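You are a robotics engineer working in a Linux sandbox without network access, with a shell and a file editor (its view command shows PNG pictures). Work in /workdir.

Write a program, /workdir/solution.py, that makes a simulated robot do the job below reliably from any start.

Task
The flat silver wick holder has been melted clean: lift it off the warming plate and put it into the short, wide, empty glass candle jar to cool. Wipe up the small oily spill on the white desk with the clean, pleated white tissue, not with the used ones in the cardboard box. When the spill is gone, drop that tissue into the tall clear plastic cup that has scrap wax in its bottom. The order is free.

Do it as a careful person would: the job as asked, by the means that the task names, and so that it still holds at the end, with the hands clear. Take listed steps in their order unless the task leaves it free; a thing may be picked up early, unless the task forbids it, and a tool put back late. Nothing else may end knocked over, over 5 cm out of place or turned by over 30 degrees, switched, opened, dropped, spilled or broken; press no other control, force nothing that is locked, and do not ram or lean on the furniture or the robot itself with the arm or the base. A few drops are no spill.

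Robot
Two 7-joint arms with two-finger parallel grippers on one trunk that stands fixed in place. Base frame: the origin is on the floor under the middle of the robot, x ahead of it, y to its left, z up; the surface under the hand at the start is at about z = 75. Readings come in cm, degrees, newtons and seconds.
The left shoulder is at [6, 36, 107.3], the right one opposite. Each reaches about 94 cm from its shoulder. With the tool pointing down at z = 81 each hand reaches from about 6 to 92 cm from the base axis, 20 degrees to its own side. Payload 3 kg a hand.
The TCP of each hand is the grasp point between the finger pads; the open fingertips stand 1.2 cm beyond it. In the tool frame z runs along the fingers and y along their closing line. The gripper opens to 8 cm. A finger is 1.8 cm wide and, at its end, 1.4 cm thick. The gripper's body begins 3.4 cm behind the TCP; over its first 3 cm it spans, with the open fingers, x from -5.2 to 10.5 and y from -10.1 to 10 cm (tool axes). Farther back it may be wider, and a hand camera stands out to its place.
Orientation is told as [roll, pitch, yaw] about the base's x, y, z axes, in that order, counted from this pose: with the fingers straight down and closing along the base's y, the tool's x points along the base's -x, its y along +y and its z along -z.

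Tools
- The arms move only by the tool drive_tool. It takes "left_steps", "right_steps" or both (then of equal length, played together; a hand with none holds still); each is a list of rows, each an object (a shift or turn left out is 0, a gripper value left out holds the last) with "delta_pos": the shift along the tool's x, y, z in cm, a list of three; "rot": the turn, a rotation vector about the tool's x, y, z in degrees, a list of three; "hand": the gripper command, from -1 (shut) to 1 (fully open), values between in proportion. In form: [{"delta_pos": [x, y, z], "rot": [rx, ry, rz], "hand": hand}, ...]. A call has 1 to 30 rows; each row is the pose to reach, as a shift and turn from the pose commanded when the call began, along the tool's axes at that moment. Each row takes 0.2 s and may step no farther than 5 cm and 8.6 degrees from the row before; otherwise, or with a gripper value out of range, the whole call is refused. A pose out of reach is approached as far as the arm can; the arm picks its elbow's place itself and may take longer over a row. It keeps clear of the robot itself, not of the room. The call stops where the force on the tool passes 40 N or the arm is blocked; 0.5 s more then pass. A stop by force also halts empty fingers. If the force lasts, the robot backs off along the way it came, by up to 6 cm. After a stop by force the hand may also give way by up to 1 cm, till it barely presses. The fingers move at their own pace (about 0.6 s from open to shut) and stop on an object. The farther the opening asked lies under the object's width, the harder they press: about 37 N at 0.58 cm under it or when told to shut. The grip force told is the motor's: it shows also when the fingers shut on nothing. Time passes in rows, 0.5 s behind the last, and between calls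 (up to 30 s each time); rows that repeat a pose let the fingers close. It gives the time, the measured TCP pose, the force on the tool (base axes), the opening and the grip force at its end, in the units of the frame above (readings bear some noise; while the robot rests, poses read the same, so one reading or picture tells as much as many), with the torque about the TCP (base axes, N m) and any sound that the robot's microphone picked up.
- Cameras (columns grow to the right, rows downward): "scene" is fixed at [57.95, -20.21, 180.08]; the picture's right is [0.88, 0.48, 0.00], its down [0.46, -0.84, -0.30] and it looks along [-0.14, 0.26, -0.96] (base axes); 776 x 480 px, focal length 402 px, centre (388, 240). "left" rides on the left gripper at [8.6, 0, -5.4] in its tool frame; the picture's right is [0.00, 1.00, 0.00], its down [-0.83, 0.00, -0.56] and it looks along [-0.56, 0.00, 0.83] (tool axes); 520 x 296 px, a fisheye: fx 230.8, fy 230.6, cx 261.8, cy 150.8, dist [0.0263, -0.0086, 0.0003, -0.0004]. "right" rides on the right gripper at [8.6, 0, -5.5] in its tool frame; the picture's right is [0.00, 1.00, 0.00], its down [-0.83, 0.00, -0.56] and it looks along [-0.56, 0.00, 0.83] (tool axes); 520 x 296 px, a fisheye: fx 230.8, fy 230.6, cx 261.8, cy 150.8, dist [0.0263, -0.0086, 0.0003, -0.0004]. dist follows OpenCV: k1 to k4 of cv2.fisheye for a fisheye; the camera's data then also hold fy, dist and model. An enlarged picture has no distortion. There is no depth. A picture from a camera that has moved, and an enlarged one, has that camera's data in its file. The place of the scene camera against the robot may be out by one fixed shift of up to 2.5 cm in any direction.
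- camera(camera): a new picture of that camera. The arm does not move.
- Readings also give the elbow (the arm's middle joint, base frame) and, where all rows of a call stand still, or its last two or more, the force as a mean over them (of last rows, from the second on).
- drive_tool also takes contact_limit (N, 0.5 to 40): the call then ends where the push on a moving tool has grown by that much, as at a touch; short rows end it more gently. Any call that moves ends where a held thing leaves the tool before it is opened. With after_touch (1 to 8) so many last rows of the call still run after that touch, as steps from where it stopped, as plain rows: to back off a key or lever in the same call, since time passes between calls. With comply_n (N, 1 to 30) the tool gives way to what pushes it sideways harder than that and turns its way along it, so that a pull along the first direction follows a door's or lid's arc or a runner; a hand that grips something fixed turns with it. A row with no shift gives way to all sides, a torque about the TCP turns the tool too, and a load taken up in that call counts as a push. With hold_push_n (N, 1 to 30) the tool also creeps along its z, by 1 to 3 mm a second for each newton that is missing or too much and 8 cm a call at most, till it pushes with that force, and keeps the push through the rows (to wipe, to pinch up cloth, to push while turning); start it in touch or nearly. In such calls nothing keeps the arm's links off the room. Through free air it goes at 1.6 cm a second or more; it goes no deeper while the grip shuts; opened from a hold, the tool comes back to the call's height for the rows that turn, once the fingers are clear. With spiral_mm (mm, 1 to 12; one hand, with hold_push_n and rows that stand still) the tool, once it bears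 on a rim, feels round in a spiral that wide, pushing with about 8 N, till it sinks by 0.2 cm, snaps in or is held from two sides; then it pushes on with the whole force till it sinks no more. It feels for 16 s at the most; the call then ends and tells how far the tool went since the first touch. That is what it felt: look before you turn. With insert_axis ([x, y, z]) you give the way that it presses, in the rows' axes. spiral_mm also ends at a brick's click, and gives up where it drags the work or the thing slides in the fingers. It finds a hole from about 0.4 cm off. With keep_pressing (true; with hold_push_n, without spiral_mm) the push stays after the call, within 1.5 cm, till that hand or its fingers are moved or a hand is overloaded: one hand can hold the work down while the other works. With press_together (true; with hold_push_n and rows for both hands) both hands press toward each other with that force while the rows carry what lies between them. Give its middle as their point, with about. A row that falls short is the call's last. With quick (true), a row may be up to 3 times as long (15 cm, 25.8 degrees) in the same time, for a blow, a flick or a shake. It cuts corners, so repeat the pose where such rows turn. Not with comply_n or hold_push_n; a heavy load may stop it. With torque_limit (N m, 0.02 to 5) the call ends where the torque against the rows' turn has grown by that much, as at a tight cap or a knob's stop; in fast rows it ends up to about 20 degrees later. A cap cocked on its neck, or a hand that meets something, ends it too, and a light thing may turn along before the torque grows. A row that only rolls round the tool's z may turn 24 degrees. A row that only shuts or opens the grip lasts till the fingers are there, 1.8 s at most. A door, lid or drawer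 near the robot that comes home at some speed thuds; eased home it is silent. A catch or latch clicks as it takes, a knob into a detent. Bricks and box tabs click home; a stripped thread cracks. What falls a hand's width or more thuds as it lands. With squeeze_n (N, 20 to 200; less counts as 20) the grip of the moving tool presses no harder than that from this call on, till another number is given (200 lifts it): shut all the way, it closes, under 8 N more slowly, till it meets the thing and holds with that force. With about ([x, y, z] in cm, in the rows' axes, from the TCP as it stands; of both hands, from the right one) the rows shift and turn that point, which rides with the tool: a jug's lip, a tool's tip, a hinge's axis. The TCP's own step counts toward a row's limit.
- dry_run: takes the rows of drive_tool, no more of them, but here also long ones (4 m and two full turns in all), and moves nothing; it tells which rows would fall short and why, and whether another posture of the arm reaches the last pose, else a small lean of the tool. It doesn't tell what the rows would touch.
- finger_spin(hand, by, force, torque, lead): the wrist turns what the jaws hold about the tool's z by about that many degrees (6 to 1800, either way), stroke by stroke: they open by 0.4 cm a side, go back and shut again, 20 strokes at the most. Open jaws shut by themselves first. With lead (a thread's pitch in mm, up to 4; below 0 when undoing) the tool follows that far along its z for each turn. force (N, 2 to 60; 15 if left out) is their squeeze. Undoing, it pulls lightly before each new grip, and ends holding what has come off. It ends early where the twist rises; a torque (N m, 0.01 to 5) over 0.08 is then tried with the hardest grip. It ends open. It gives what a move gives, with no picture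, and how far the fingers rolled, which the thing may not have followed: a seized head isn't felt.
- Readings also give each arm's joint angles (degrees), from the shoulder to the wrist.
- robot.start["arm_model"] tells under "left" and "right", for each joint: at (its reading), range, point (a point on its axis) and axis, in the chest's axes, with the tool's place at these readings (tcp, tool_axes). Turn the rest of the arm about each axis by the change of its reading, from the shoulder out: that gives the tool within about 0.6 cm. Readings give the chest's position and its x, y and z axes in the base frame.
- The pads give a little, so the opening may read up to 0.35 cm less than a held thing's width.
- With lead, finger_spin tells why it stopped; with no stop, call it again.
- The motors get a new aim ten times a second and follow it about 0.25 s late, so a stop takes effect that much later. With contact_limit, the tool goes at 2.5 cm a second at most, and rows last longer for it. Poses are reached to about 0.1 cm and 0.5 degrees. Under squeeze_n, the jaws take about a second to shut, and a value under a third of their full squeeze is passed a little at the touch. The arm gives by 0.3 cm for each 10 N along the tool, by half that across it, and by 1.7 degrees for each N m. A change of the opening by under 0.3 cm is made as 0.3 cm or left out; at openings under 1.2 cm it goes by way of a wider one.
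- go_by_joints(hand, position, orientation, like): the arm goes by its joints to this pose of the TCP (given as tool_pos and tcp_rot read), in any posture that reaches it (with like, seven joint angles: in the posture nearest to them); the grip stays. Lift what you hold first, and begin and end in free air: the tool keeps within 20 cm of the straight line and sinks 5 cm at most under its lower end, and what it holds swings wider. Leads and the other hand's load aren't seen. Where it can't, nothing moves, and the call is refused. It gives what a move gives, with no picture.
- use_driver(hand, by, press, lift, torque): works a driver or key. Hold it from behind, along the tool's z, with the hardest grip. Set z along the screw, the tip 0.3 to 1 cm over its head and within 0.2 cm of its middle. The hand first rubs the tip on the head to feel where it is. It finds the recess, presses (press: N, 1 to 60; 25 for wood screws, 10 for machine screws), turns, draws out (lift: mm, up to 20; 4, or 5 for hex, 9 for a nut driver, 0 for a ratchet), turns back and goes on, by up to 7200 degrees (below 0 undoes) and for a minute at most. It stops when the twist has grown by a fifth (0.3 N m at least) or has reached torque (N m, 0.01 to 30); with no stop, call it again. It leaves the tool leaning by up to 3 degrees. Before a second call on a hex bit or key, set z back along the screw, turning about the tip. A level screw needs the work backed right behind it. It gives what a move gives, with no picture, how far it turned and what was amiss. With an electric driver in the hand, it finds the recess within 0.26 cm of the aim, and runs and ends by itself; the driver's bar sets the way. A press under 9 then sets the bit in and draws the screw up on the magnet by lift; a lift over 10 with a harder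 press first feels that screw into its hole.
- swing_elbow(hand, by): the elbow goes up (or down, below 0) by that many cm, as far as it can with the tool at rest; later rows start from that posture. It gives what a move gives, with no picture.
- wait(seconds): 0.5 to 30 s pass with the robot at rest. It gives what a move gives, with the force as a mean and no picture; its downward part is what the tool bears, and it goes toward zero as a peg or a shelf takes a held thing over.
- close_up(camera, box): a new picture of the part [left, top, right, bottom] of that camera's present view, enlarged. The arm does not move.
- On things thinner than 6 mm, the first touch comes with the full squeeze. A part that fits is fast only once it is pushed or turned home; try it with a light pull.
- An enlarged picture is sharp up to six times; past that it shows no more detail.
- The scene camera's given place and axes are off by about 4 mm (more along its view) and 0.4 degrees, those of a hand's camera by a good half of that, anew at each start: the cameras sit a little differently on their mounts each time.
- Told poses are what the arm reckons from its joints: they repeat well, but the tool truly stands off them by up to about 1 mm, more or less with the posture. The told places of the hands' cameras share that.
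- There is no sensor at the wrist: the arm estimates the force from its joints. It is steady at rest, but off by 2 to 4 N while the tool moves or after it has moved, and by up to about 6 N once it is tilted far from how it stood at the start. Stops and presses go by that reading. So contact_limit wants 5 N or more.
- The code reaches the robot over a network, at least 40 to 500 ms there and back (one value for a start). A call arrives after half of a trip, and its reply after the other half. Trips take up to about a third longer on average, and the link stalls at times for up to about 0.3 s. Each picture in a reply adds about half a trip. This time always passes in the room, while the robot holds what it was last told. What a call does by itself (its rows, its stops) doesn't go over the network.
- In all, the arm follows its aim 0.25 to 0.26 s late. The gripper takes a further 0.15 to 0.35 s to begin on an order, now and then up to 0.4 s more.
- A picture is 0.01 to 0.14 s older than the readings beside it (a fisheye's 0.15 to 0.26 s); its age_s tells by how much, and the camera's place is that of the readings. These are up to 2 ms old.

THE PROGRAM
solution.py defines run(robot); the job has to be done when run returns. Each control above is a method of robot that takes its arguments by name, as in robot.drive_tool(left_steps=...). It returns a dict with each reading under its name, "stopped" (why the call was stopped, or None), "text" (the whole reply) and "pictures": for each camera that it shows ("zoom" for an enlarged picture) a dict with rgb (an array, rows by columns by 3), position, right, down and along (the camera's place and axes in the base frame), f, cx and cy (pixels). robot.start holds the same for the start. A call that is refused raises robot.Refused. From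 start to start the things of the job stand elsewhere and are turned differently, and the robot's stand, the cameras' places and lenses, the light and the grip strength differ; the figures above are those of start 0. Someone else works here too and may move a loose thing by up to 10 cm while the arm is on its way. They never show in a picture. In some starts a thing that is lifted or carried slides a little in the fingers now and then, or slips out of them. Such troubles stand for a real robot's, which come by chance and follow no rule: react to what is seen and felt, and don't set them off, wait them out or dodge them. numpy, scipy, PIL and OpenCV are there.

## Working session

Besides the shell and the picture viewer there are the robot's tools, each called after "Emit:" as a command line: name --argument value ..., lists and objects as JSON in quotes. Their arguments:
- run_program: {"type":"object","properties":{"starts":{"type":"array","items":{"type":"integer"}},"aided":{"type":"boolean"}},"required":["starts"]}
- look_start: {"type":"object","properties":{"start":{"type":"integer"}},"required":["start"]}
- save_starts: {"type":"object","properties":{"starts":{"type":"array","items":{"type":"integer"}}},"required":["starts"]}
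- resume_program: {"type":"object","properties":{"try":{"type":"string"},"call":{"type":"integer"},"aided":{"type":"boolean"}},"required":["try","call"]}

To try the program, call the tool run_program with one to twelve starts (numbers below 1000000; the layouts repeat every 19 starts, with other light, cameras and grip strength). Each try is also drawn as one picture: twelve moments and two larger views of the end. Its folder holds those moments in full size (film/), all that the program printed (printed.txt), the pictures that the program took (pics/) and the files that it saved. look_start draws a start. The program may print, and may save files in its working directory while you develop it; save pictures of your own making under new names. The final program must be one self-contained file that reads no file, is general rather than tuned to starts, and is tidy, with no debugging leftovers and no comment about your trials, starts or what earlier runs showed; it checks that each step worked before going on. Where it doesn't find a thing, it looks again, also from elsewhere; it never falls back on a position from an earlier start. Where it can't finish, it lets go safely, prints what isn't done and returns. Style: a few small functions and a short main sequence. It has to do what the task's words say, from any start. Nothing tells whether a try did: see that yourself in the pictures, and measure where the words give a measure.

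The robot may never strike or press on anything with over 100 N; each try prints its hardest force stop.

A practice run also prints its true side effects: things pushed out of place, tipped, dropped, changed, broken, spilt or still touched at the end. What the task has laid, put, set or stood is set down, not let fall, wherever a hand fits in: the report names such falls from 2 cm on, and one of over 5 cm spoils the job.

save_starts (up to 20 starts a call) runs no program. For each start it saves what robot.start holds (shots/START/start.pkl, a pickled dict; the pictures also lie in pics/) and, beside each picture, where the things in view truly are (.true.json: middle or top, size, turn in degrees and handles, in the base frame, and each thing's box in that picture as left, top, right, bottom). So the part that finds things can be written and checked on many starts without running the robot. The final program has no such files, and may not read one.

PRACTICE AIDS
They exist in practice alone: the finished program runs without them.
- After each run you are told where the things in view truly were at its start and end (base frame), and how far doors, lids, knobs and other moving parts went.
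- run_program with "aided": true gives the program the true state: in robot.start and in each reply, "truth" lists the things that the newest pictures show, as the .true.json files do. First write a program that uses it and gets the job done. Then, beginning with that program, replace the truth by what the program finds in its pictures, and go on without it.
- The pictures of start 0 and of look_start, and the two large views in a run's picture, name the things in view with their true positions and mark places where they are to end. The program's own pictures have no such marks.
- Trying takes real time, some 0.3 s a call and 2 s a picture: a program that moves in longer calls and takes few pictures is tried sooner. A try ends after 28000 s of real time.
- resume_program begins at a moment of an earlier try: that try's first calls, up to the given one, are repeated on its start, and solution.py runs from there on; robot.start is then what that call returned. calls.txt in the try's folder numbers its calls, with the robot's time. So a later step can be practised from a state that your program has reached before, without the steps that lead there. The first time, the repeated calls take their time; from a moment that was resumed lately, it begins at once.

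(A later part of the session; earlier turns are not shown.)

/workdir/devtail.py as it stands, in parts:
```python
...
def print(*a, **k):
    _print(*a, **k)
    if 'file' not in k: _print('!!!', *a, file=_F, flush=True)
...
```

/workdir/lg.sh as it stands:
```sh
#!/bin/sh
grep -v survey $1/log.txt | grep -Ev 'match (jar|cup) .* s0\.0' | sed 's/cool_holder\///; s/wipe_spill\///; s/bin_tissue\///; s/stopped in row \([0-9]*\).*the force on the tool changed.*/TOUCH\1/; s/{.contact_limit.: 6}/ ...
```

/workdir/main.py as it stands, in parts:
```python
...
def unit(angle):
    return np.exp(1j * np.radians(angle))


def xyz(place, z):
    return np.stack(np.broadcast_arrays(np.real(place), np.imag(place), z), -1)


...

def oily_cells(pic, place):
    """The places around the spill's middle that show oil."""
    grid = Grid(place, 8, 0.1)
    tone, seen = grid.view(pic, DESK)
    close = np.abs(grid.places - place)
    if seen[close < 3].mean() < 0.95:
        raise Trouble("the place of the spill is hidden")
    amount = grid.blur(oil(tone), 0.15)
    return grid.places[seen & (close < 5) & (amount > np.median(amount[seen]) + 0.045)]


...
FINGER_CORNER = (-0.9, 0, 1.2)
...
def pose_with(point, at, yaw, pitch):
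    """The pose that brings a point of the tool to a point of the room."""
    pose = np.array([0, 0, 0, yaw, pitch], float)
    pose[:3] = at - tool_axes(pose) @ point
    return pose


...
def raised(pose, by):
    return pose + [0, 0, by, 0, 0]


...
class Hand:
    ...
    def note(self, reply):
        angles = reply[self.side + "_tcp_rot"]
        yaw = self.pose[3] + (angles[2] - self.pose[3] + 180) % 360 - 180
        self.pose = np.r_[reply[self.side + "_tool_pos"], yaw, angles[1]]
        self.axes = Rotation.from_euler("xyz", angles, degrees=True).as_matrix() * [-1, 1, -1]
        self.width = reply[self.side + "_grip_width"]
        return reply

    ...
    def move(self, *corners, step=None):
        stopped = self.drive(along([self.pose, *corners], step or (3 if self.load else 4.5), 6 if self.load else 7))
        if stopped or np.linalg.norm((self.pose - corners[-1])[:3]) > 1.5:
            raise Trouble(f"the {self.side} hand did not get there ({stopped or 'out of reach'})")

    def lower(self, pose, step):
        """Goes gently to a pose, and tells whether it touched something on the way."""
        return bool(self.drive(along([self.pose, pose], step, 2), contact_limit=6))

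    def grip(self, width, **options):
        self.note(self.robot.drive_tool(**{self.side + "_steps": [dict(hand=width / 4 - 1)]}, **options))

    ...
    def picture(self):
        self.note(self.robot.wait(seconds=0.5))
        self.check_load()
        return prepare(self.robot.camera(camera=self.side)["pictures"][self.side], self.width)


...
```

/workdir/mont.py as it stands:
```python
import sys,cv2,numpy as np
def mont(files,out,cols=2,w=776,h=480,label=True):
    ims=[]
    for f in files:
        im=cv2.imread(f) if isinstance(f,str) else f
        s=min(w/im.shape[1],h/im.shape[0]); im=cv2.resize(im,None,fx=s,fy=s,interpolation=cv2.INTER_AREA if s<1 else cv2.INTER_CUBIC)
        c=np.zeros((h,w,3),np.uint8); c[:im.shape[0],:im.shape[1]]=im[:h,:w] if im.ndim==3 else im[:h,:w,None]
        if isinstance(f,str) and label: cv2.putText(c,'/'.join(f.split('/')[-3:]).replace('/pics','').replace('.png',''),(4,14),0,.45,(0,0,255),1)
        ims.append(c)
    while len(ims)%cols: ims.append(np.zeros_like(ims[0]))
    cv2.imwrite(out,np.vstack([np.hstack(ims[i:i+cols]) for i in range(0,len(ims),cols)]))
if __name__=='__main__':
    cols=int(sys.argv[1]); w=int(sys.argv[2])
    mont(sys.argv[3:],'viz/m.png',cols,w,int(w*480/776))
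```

```bash
cd /workdir && echo 42; W=200 ./lg.sh runs/013_start42 | grep -E 'holder|!!!|held|oily|find_tissue|cup \(' | grep -v 'picture' | head -70 | cut -c1-200; grep -h oily runs/013*/log.txt | tr '\n' ' ' | sed 's/  */ /g; s/oily_cells//g'
```

```text
42
 match cup (54.0,-26.0) a0 s0.60 err 0.3
 find_tissue tissue (59.0,-12.2) a37 s0.52 z75.0 err 0.5
 match cup (52.4,-21.2) a0 s0.14 err 5.4
31 41s pick_holder/seek/look/travel left 7 [67.93, 21.63, 102.03] [ 0 34 15] w 8.0 0.0 F [0 0 1] 
 match cup (54.6,-25.6) a0 s0.13 err 0.9
 find_holder holder (62.9,23.4) a87 s0.45 z86.2 err 0.3
35 47s pick_holder left 1 [67.96, 21.64, 101.95] [ 0 34 15] w 5.0 0.1 F [0 0 1] 
36 51s pick_holder/close_in/travel left 16 [62.71, 20.64, 96.69] [ 0 35 -93] w 5.0 0.0 F [ 3 -2 0] 
37 52s pick_holder/close_in left 1 [62.82, 20.67, 96.7] [ 0 35 -93] w 5.0 0.1 F [ 3 -2 -1] 
 find_holder holder (62.6,23.7) a84 s0.41 z86.2 err 0.1
40 58s pick_holder/close_in left 4 [62.79, 20.68, 90.21] [ 1 35 -93] w 5.0 0.0 F [ 3 -1 1] 
 find_holder holder (62.6,23.6) a84 s0.28 z86.2 err 0.1
43 64s pick_holder/close_in left 1 [62.49, 20.85, 90.17] [ 0 35 -93] w 5.0 0.0 F [ 2 -2 0] 
44 65s pick_holder/touch_down left 3 CL [62.43, 20.84, 88.7] [ 0 35 -93] w 5.0 0.1 F [ 3 -2 0] 
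45 68s pick_holder/touch_down left 15 CL [62.45, 20.82, 87.69] [ 0 35 -93] w 5.0 0.1 F [ 2 -2 1] TOUCH10
46 68s pick_holder left 1 [62.47, 20.82, 87.77] [ 0 35 -93] w 5.0 0.0 F [ 2 -2 1] 
47 70s pick_holder left 1 {'squeeze_n': 30} [62.45, 20.83, 87.79] [ 0 35 -93] w 1.9 28.8 F [ 2 -1 0] 
 moved waxy wick holder [62.6, 23.3, 86.6] -> [62.6, 23.3, 90.6] -93.0 0
48 72s pick_holder left 4 [62.43, 20.86, 91.82] [ 0 35 -93] w 1.9 29.4 F [ 2 -2 -1] 
 see_held_holder [ 4.92 -0.1 6.22] 5 
 moved waxy wick holder [62.6, 23.3, 90.6] -> [61.8, 20.6, 86.6] -93.0 0
52 76s place_holder/close_in/travel left 18 [58.1, 22.26, 100.0] [ 0 23 -93] w 0.0 22.5 F [ 3 -1 0] stopped in row 6 (left hand): the held thing left the tool; the commanded pose is now the measured o
!!! Trying again: the holder is not in the fingers
 moved waxy wick holder [61.8, 20.6, 86.6] -> [64.5, 25.2, 86.6] -93.0 0
59 84s pick_holder/seek/look/travel left 8 [61.78, 19.39, 90.67] [ 0 34 -105] w 0.0 22.2 F [ 2 -3 0] 
 find_holder holder (64.3,25.1) a87 s0.36 z86.2 err 0.2
63 94s pick_holder left 1 [61.77, 19.42, 90.69] [ 0 34 -105] w 5.03 0.0 F [ 2 -3 0] 
64 95s pick_holder/close_in/travel left 4 [64.18, 22.4, 96.73] [ 0 34 -93] w 5.03 0.1 F [ 3 -2 0] 
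65 96s pick_holder/close_in left 1 [64.2, 22.29, 96.73] [ 0 35 -93] w 5.03 0.0 F [ 3 -2 0] 
 find_holder holder (64.3,25.2) a87 s0.43 z86.2 err 0.2
68 102s pick_holder/close_in left 4 [64.17, 22.34, 90.16] [ 0 35 -93] w 5.03 0.0 F [ 2 -2 0] 
 find_holder holder (64.4,25.1) a87 s0.34 z86.2 err 0.1
71 108s pick_holder/close_in left 1 [64.24, 22.4, 90.26] [ 0 35 -93] w 5.03 0.1 F [ 2 -2 1] 
72 110s pick_holder/touch_down left 4 CL [64.26, 22.33, 88.68] [ 1 35 -93] w 5.03 0.1 F [ 4 -2 -1] 
73 112s pick_holder/touch_down left 15 CL [64.27, 22.34, 87.72] [ 0 35 -93] w 5.03 0.0 F [ 3 -3 0] TOUCH10
74 113s pick_holder left 1 [64.26, 22.34, 87.82] [ 0 35 -93] w 5.03 0.2 F [ 3 -1 1] 
75 114s pick_holder left 1 {'squeeze_n': 30} [64.24, 22.35, 87.9] [ 0 35 -93] w 1.93 28.7 F [4 0 3] 
 moved waxy wick holder [64.4, 24.9, 86.6] -> [64.4, 24.1, 86.6] -93.0 0
76 116s pick_holder left 4 [64.28, 22.32, 91.77] [ 0 35 -93] w 0.0 23.3 F [ 3 -2 -1] stopped in row 4 (left hand): the held thing left the tool; the commanded pose is now the measured one 
!!! Trying again: the holder is not in the fingers
83 125s pick_holder/seek/look/travel left 9 [63.19, 21.11, 90.74] [ 0 34 -105] w 0.0 22.0 F [ 2 -2 -1] 
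 find_holder holder (64.3,24.1) a87 s0.31 z86.2 err 0.1
87 135s pick_holder left 1 [63.18, 21.14, 90.75] [ 0 34 -105] w 5.03 0.1 F [ 2 -2 -1] 
88 136s pick_holder/close_in/travel left 4 [64.09, 21.41, 96.75] [ 0 35 -93] w 5.03 0.1 F [ 2 -2 0] 
89 137s pick_holder/close_in left 1 [64.2, 21.3, 96.66] [ 0 35 -93] w 5.03 0.0 F [ 3 -3 0] 
 find_holder holder (64.3,24.1) a87 s0.42 z86.2 err 0.1
92 143s pick_holder/close_in left 4 [64.17, 21.36, 90.24] [ 0 35 -93] w 5.03 0.0 F [ 3 -2 1] 
 find_holder holder (64.3,24.0) a87 s0.35 z86.2 err 0.1
95 149s pick_holder/close_in left 1 [64.18, 21.34, 90.22] [ 0 35 -93] w 5.03 0.1 F [ 3 -2 0] 
96 150s pick_holder/touch_down left 4 CL [64.12, 21.18, 88.68] [ 0 35 -93] w 5.03 0.1 F [ 2 -2 0] 
97 153s pick_holder/touch_down left 15 CL [64.19, 21.24, 87.69] [ 0 35 -93] w 5.03 0.0 F [ 2 -2 -1] TOUCH10
98 154s pick_holder left 1 [64.08, 21.24, 87.77] [ 0 35 -93] w 5.03 0.0 F [ 2 -2 -1] 
 moved waxy wick holder [64.4, 24.1, 86.6] -> [64.2, 23.7, 86.6] -92.0 1
99 155s pick_holder left 1 {'squeeze_n': 30} [64.12, 21.24, 87.89] [ 0 35 -93] w 1.9 29.5 F [ 3 -2 1] 
 moved waxy wick holder [64.2, 23.7, 86.6] -> [64.2, 23.5, 90.5] -93.0 1
100 156s pick_holder left 4 [64.07, 21.18, 91.74] [ 0 35 -93] w 1.85 28.9 F [ 2 -1 0] 
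 see_held_holder [ 4.79 -0.05 6.2 ] 5 
 moved waxy wick holder [64.2, 23.5, 90.5] -> [37.1, 28.4, 91.2] -90.0 69
104 164s place_holder/close_in/travel left 18 [37.07, 28.82, 93.82] [ 0 -35 -90] w 1.85 28.8 F [-3 0 0] 
105 165s place_holder/close_in left 1 [36.97, 28.58, 93.93] [ 0 -35 -90] w 1.85 29.0 F [-2 1 0] 
 match cup (51.6,-18.6) a0 s0.17 err 8.1
 moved waxy wick holder [37.0, 28.2, 91.4] -> [37.1, 27.8, 91.3] -89.0 70
108 167s place_holder/close_in left 1 [37.07, 28.22, 93.82] [ 0 -35 -90] w 1.85 29.0 F [-2 1 1] 
 see_held_holder [ 4.79 -0.05 6.2 ] 5 
 moved waxy wick holder [37.1, 27.8, 91.3] -> [37.1, 27.8, 83.1] -90.0 70
111 174s place_holder/touch_down left 17 CL [37.0, 28.25, 85.7] [ 0 -35 -90] w 1.85 28.9 F [-2 0 1] 
 moved waxy wick holder [37.1, 27.8, 83.1] -> [37.0, 27.8, 80.7] -89.0 68
112 179s place_holder/touch_down left 21 CL [36.94, 28.18, 83.3] [ 0 -35 -90] w 1.85 28.8 F [-3 1 0] TOUCH20
 moved waxy wick holder [37.0, 27.8, 80.7] -> [37.0, 27.2, 80.3] -88.0 56
113 180s place_holder left 1 [37.01, 28.16, 83.44] [ 0 -35 -90] w 2.73 0.0 F [-2 -1 4] 
  1596 cells at 42.0-16.7j  844 cells at 41.6-18.3j  0 cells  1462 cells at 37.1-6.7j  122 cells at 35.4-7.3j  0 cells  1522 cells at 42.2-17.1j  664 cells at 42.1-19.6j  0 cells  1560 cells at 41.9-16.9j  175 cells at 45.0-18.3j  169 cells at 45.0-18.3j  171 cells at 45.0-18.3j  171 cells at 45.0-18.3j  173 cells at 45.0-18.3j  169 cells at 45.0-18.3j  1544 cells at 42.3-16.9j  300 cells at 41.5-17.8j  0 cells  1569 cells at 47.2-17.4j  440 cells at 47.6-15.1j  0 cells 
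```

```bash
cd /workdir && W=260 ./lg.sh runs/013_start41 | grep -E 'stopped|pick_holder' | grep -v picture | head -14; W=330 ./lg.sh runs/013_start44 | grep dry | sed -n 3,4p; ./lg.sh runs/013_start43 | tail -14 | head -8
python3 - <<'E'
import pickle,cv2
from mont import mont
ims=[]
for r,ks in (('39',(-3,-2,-1)),('43',(-3,-2,-1)),('41',(11,12,15)),('42',(-3,-2,-1))):
    L=pickle.load(open(f'runs/013_start{r}/log.pkl','rb'))
    for k in ks:
        e=L[k]; im=e['pic']['rgb'][...,::-1].copy(); cv2.putText(im,f"{r}:{k} {e['chain'][-40:]}",(4,14),0,.5,(0,0,255),1); ims.append(im)
mont(ims,'viz/m.png',3,520,296)
E
```

```text
31 41s pick_holder/seek/look/travel left 8 [67.56, 21.23, 101.98] [ 0 34 15] w 8.0 0.0 F [ 0 2 -2] 
34 pick_holder/choose dry: left : row 5, 6 (row 5: joint 7 at its end (1 is at the shoulder); short by 0.1 cm and 11.0 degrees; another 
36 48s pick_holder left 1 [67.56, 21.23, 101.98] [ 0 34 15] w 5.0 0.1 F [ 0 2 -2] 
37 49s pick_holder/close_in/travel left 2 [64.88, 26.88, 96.73] [ 0 35 6] w 5.0 0.0 F [ 2 -1 -1] 
38 50s pick_holder/close_in left 1 [64.8, 26.96, 96.71] [ 0 35 6] w 5.0 0.1 F [ 2 0 -1] 
41 56s pick_holder/close_in left 4 [64.84, 26.9, 90.18] [ 0 35 6] w 5.0 0.0 F [ 2 1 -1] 
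44 61s pick_holder/close_in left 1 [64.84, 26.75, 90.19] [ 0 35 6] w 5.0 0.0 F [ 2 2 -1] 
45 63s pick_holder/touch_down left 3 CL [64.8, 26.8, 88.72] [ 0 35 6] w 5.0 0.0 F [ 0 2 -1] 
46 65s pick_holder/touch_down left 15 CL [64.84, 26.82, 87.68] [ 0 35 6] w 5.0 0.0 F [ 1 2 -1] TOUCH10
47 66s pick_holder left 1 [64.81, 26.76, 87.8] [ 0 35 6] w 5.0 0.1 F [ 0 2 -1] 
48 68s pick_holder left 1 {'squeeze_n': 30} [64.76, 26.77, 87.91] [ 0 36 5] w 1.94 25.0 F [-1 3 2] stopped in row 1 (left hand): the force on the tool passed its limit at 40 N (the readings are from after the stop); the commanded pose is now the mea 
49 69s pick_holder left 4 [64.78, 26.77, 91.75] [ 0 36 6] w 1.93 24.2 F [ 1 2 -2] 
36 pick_holder/choose dry: left : row 5, 6 (row 5: joint 7 at its end (1 is at the shoulder); short by 0.2 cm and 39.0 degrees; another 
46 pick_holder/choose dry: left : row 5, 6 (row 5: joint 7 at its end (1 is at the shoulder); short by 0.1 cm and 38.0 degrees; another 
134 look/choose dry: right : row 1 (row 1: the arm is stretched; short by 3.6 cm and 29.0 degrees; no clear posture reaches the la
135 look/choose dry: right : row 1 (row 1: the arm is stretched; short by 3.6 cm and 29.0 degrees; no clear posture reaches the la
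136 look/choose dry: right : row 1, 2 (row 1: the arm is stretched; short by 1.3 cm and 16.0 degrees; no clear posture reaches the
137 look/choose dry: right : row 1, 2 (row 1: the arm is stretched; short by 1.4 cm and 15.0 degrees; no clear posture reaches the
138 look/choose dry: right : row 1, 2 (row 1: the arm is stretched; short by 1.0 cm and 20.0 degrees; no clear posture reaches the
139 look/choose dry: right : row 1, 2 (row 1: the arm is stretched; short by 1.0 cm and 17.0 degrees; no clear posture reaches the
 moved tissue [80.7, -21.9, 98.5] -> [79.2, -18.9, 97.6]
141 235s look/travel right 16 [78.92, -18.14, 98.66] [ 0 34 120] w 1.83 0.1 F [ 1 -1 2] 
```

View /workdir/viz/m.png

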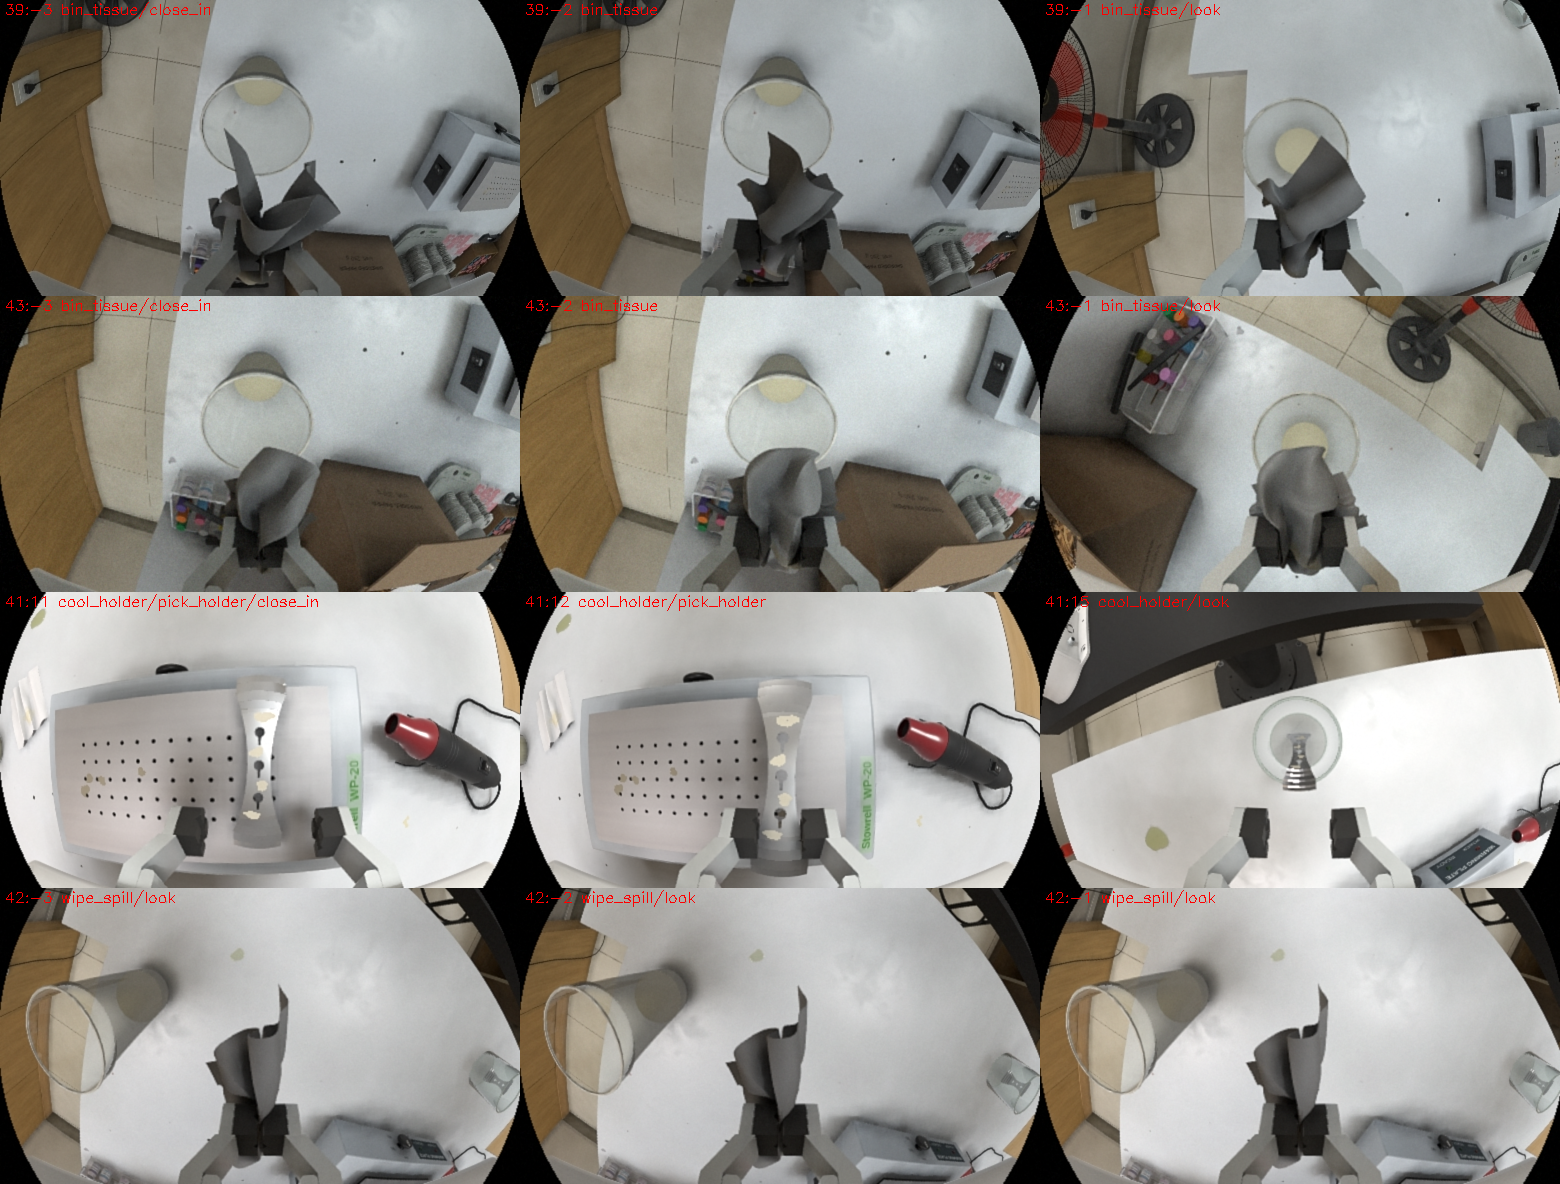

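```bash
cd /workdir && cat > x1.py <<'E'

def _run(robot):
    h=Hand(robot,'left',(-225,60),(45,48,115,0,0))
    h.move(np.array([66,18,104,-90,34.])); h.picture()
    for g,dy,up,sq in [(2.8,.4,.1,30),(2.8,-.4,.1,30),(1.3,.4,.1,30),(1.3,-.4,.1,30),(0.6,.4,.1,30),(0.6,-.4,.2,30),(0,.4,.15,30),(1.3,.6,.25,20),(1.8,-.6,.15,20),(1.3,0,.15,20),(2.2,.3,.15,20),(0.9,-.3,.15,20)]:
        t=_T['waxy wick holder']; c=complex(*t['centre'][:2]); yaw=(t['yaw']+180)%180-180
        y2=yaw+(4 if dy>0 else -4)
        pose=pose_with(FINGER_CORNER,xyz(c+(g+1j*dy)*unit(yaw),86.2),y2,35)
        h.grip(5); h.move(raised(pose,3)); h.move(raised(pose,.8)); h.lower(raised(pose,-1),.15); z=h.pose[2]
        h.move(raised(h.pose,up)); r=h.note(robot.drive_tool(left_steps=[dict(hand=-1)],squeeze_n=sq)); p0=h.pose
        h.move(raised(h.pose,3),step=1); h.picture(); t2=_T['waxy wick holder']
        d=(complex(*t2['centre'][:2])-complex(*(h.pose[:3]+h.axes@FINGER_CORNER)[:2]))/unit(y2)
        print(g,dy,up,sq,'w',r['left_grip_width'],h.width,'F',np.round(r['left_wrist_force']),'stop' if r['stopped'] else '','along',round(-d.real,2),'side',round(d.imag,2),'z',round(t2['centre'][2]-h.pose[2]+z,1),'dyaw',round((t2['yaw']-y2+90)%180-90),'tilt',t2['tilt'])
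        h.lower(raised(p0,.05),.3); h.grip(5); h.move(raised(h.pose,5)); h.picture()
E
cat main.py devtail.py x1.py > solution.py
```

```text
(no output)
```

Emit:
run_program --starts '[38]' --aided true

```text
start 38: the program ran to its end; ended at 238 s after 171 calls; force stops 0; side effects: none; picture: runs/014_start38/film.png
truly, at the start (base frame, cm): waxy wick holder middle [68.7, 14.8, 86.5], turned -87.0 degrees; empty candle jar middle [37.4, 27.8, 79.4], turned 67.0 degrees; tissue middle [63.9, -12.7, 75.5], its own corners [[56.7, -11.7, 75.0], [62.5, -19.8, 75.2], [71.1, -13.8, 75.4], [65.1, -5.5, 75.0]], 85% lying open; plastic cup middle [63.8, -26.2, 82.5], turned -7.0 degrees; warming plate dial middle [60.2, 17.5, 79.5], turned to 0.0 degrees (shut 0.0, open 210.0); warming plate middle [69.1, 20.1, 80.6], turned -82.0 degrees
truly, at the end (base frame, cm): waxy wick holder middle [69.7, 13.6, 86.2], turned -85.0 degrees; empty candle jar middle [37.4, 27.8, 79.4], turned 67.0 degrees; tissue middle [63.9, -12.7, 75.5], its own corners [[56.7, -11.7, 75.0], [62.5, -19.8, 75.2], [71.1, -13.8, 75.4], [65.1, -5.5, 75.0]], 85% lying open; plastic cup middle [63.8, -26.2, 82.5], turned -7.0 degrees; warming plate middle [69.1, 20.1, 80.6], turned -82.0 degrees; warming plate dial middle [60.2, 17.5, 79.5], turned to 0.0 degrees (shut 0.0, open 210.0); front box flap middle [92.1, 3.1, 97.4], turned to 181.1 degrees (shut 0.0, open 200.0); tare key middle [91.8, 22.9, 76.8], slid to -0.0 (shut 0.0, open 0.2); soft wad of shredded paper middle [101.3, -2.1, 89.8]; used tissue middle [105.3, 7.9, 95.1], its own corners [[100.4, 9.9, 95.0], [99.8, 3.0, 93.8], [113.0, 5.7, 95.0], [110.1, 14.8, 95.2]], 100% lying open; cardboard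 box middle [105.0, 3.6, 86.0], turned -88.0 degrees; flower plaque middle [102.5, 30.9, 85.9], turned -89.0 degrees; scale middle [100.5, 27.4, 76.0], turned -90.0 degrees; flower plaque middle [102.3, 31.1, 85.4], turned -88.0 degrees; flower plaque middle [102.6, 31.0, 84.9], turned -91.0 degrees; flower plaque middle [102.5, 31.0, 84.4], turned -91.0 degrees
truly, parts that move: warming plate dial turns from 0 (shut) to 210 (open) degrees: 0 at the start, 0 to 0 on the way, 0 at the end; front box flap turns from 0 (shut) to 200 (open) degrees: 181.1 at the start, 181.1 to 181.1 on the way, 181.1 at the end; left box flap turns from 0 (shut) to 200 (open) degrees: 158.1 at the start, 158.1 to 158.1 on the way, 158.1 at the end; heat gun switch turns from 0 (shut) to 24 (open) degrees: -0 at the start, -0 to -0 on the way, -0 at the end; tare key slides from 0 (shut) to 2 (open) mm: -0 at the start, -0 to -0 on the way, -0 at the end; warming plate switch turns from 0 (shut) to 24 (open) degrees: -0 at the start, -0 to -0 on the way, -0 at the end
2.8 0.4 0.1 30 w 1.87 1.87 F [-0. -1.  2.]  along 2.57 side 0.07 z 86.4 dyaw 0 tilt 1
2.8 -0.4 0.1 30 w 1.83 1.83 F [ 2. -0.  3.]  along 2.57 side -0.03 z 86.4 dyaw 1 tilt 4
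1.3 0.4 0.1 30 w 1.52 1.52 F [ 0. -1.  3.]  along 1.29 side 0.05 z 86.3 dyaw -3 tilt 3
1.3 -0.4 0.1 30 w 1.48 1.48 F [1. 0. 2.]  along 1.31 side -0.07 z 86.3 dyaw 2 tilt 2
0.6 0.4 0.1 30 w 1.33 1.33 F [1. 0. 4.]  along 0.56 side 0.02 z 86.3 dyaw -2 tilt 3
0.6 -0.4 0.2 30 w 1.25 1.25 F [ 2. -3.  1.]  along 0.41 side 0.01 z 86.1 dyaw 3 tilt 4
0 0.4 0.15 30 w 1.21 1.21 F [ 0. -1.  2.]  along 0.07 side -0.0 z 86.1 dyaw 0 tilt 4
1.3 0.6 0.25 20 w 1.4 1.4 F [ 1. -1.  2.]  along 1.0 side 0.07 z 86.0 dyaw -1 tilt 4
1.8 -0.6 0.15 20 w 1.6 1.6 F [-0. -1.  1.]  along 1.77 side 0.01 z 86.1 dyaw 0 tilt 4
1.3 0 0.15 20 w 1.48 1.48 F [-0. -1.  3.]  along 1.26 side -0.02 z 86.2 dyaw 3 tilt 4
2.2 0.3 0.15 20 w 0.0 0.0 F [-1. -1.  7.]  along 2.13 side 0.16 z 83.1 dyaw -2 tilt 5
0.9 -0.3 0.15 20 w 1.36 1.36 F [-0. -0.  1.]  along 0.87 side -0.03 z 86.1 dyaw 2 tilt 5
```

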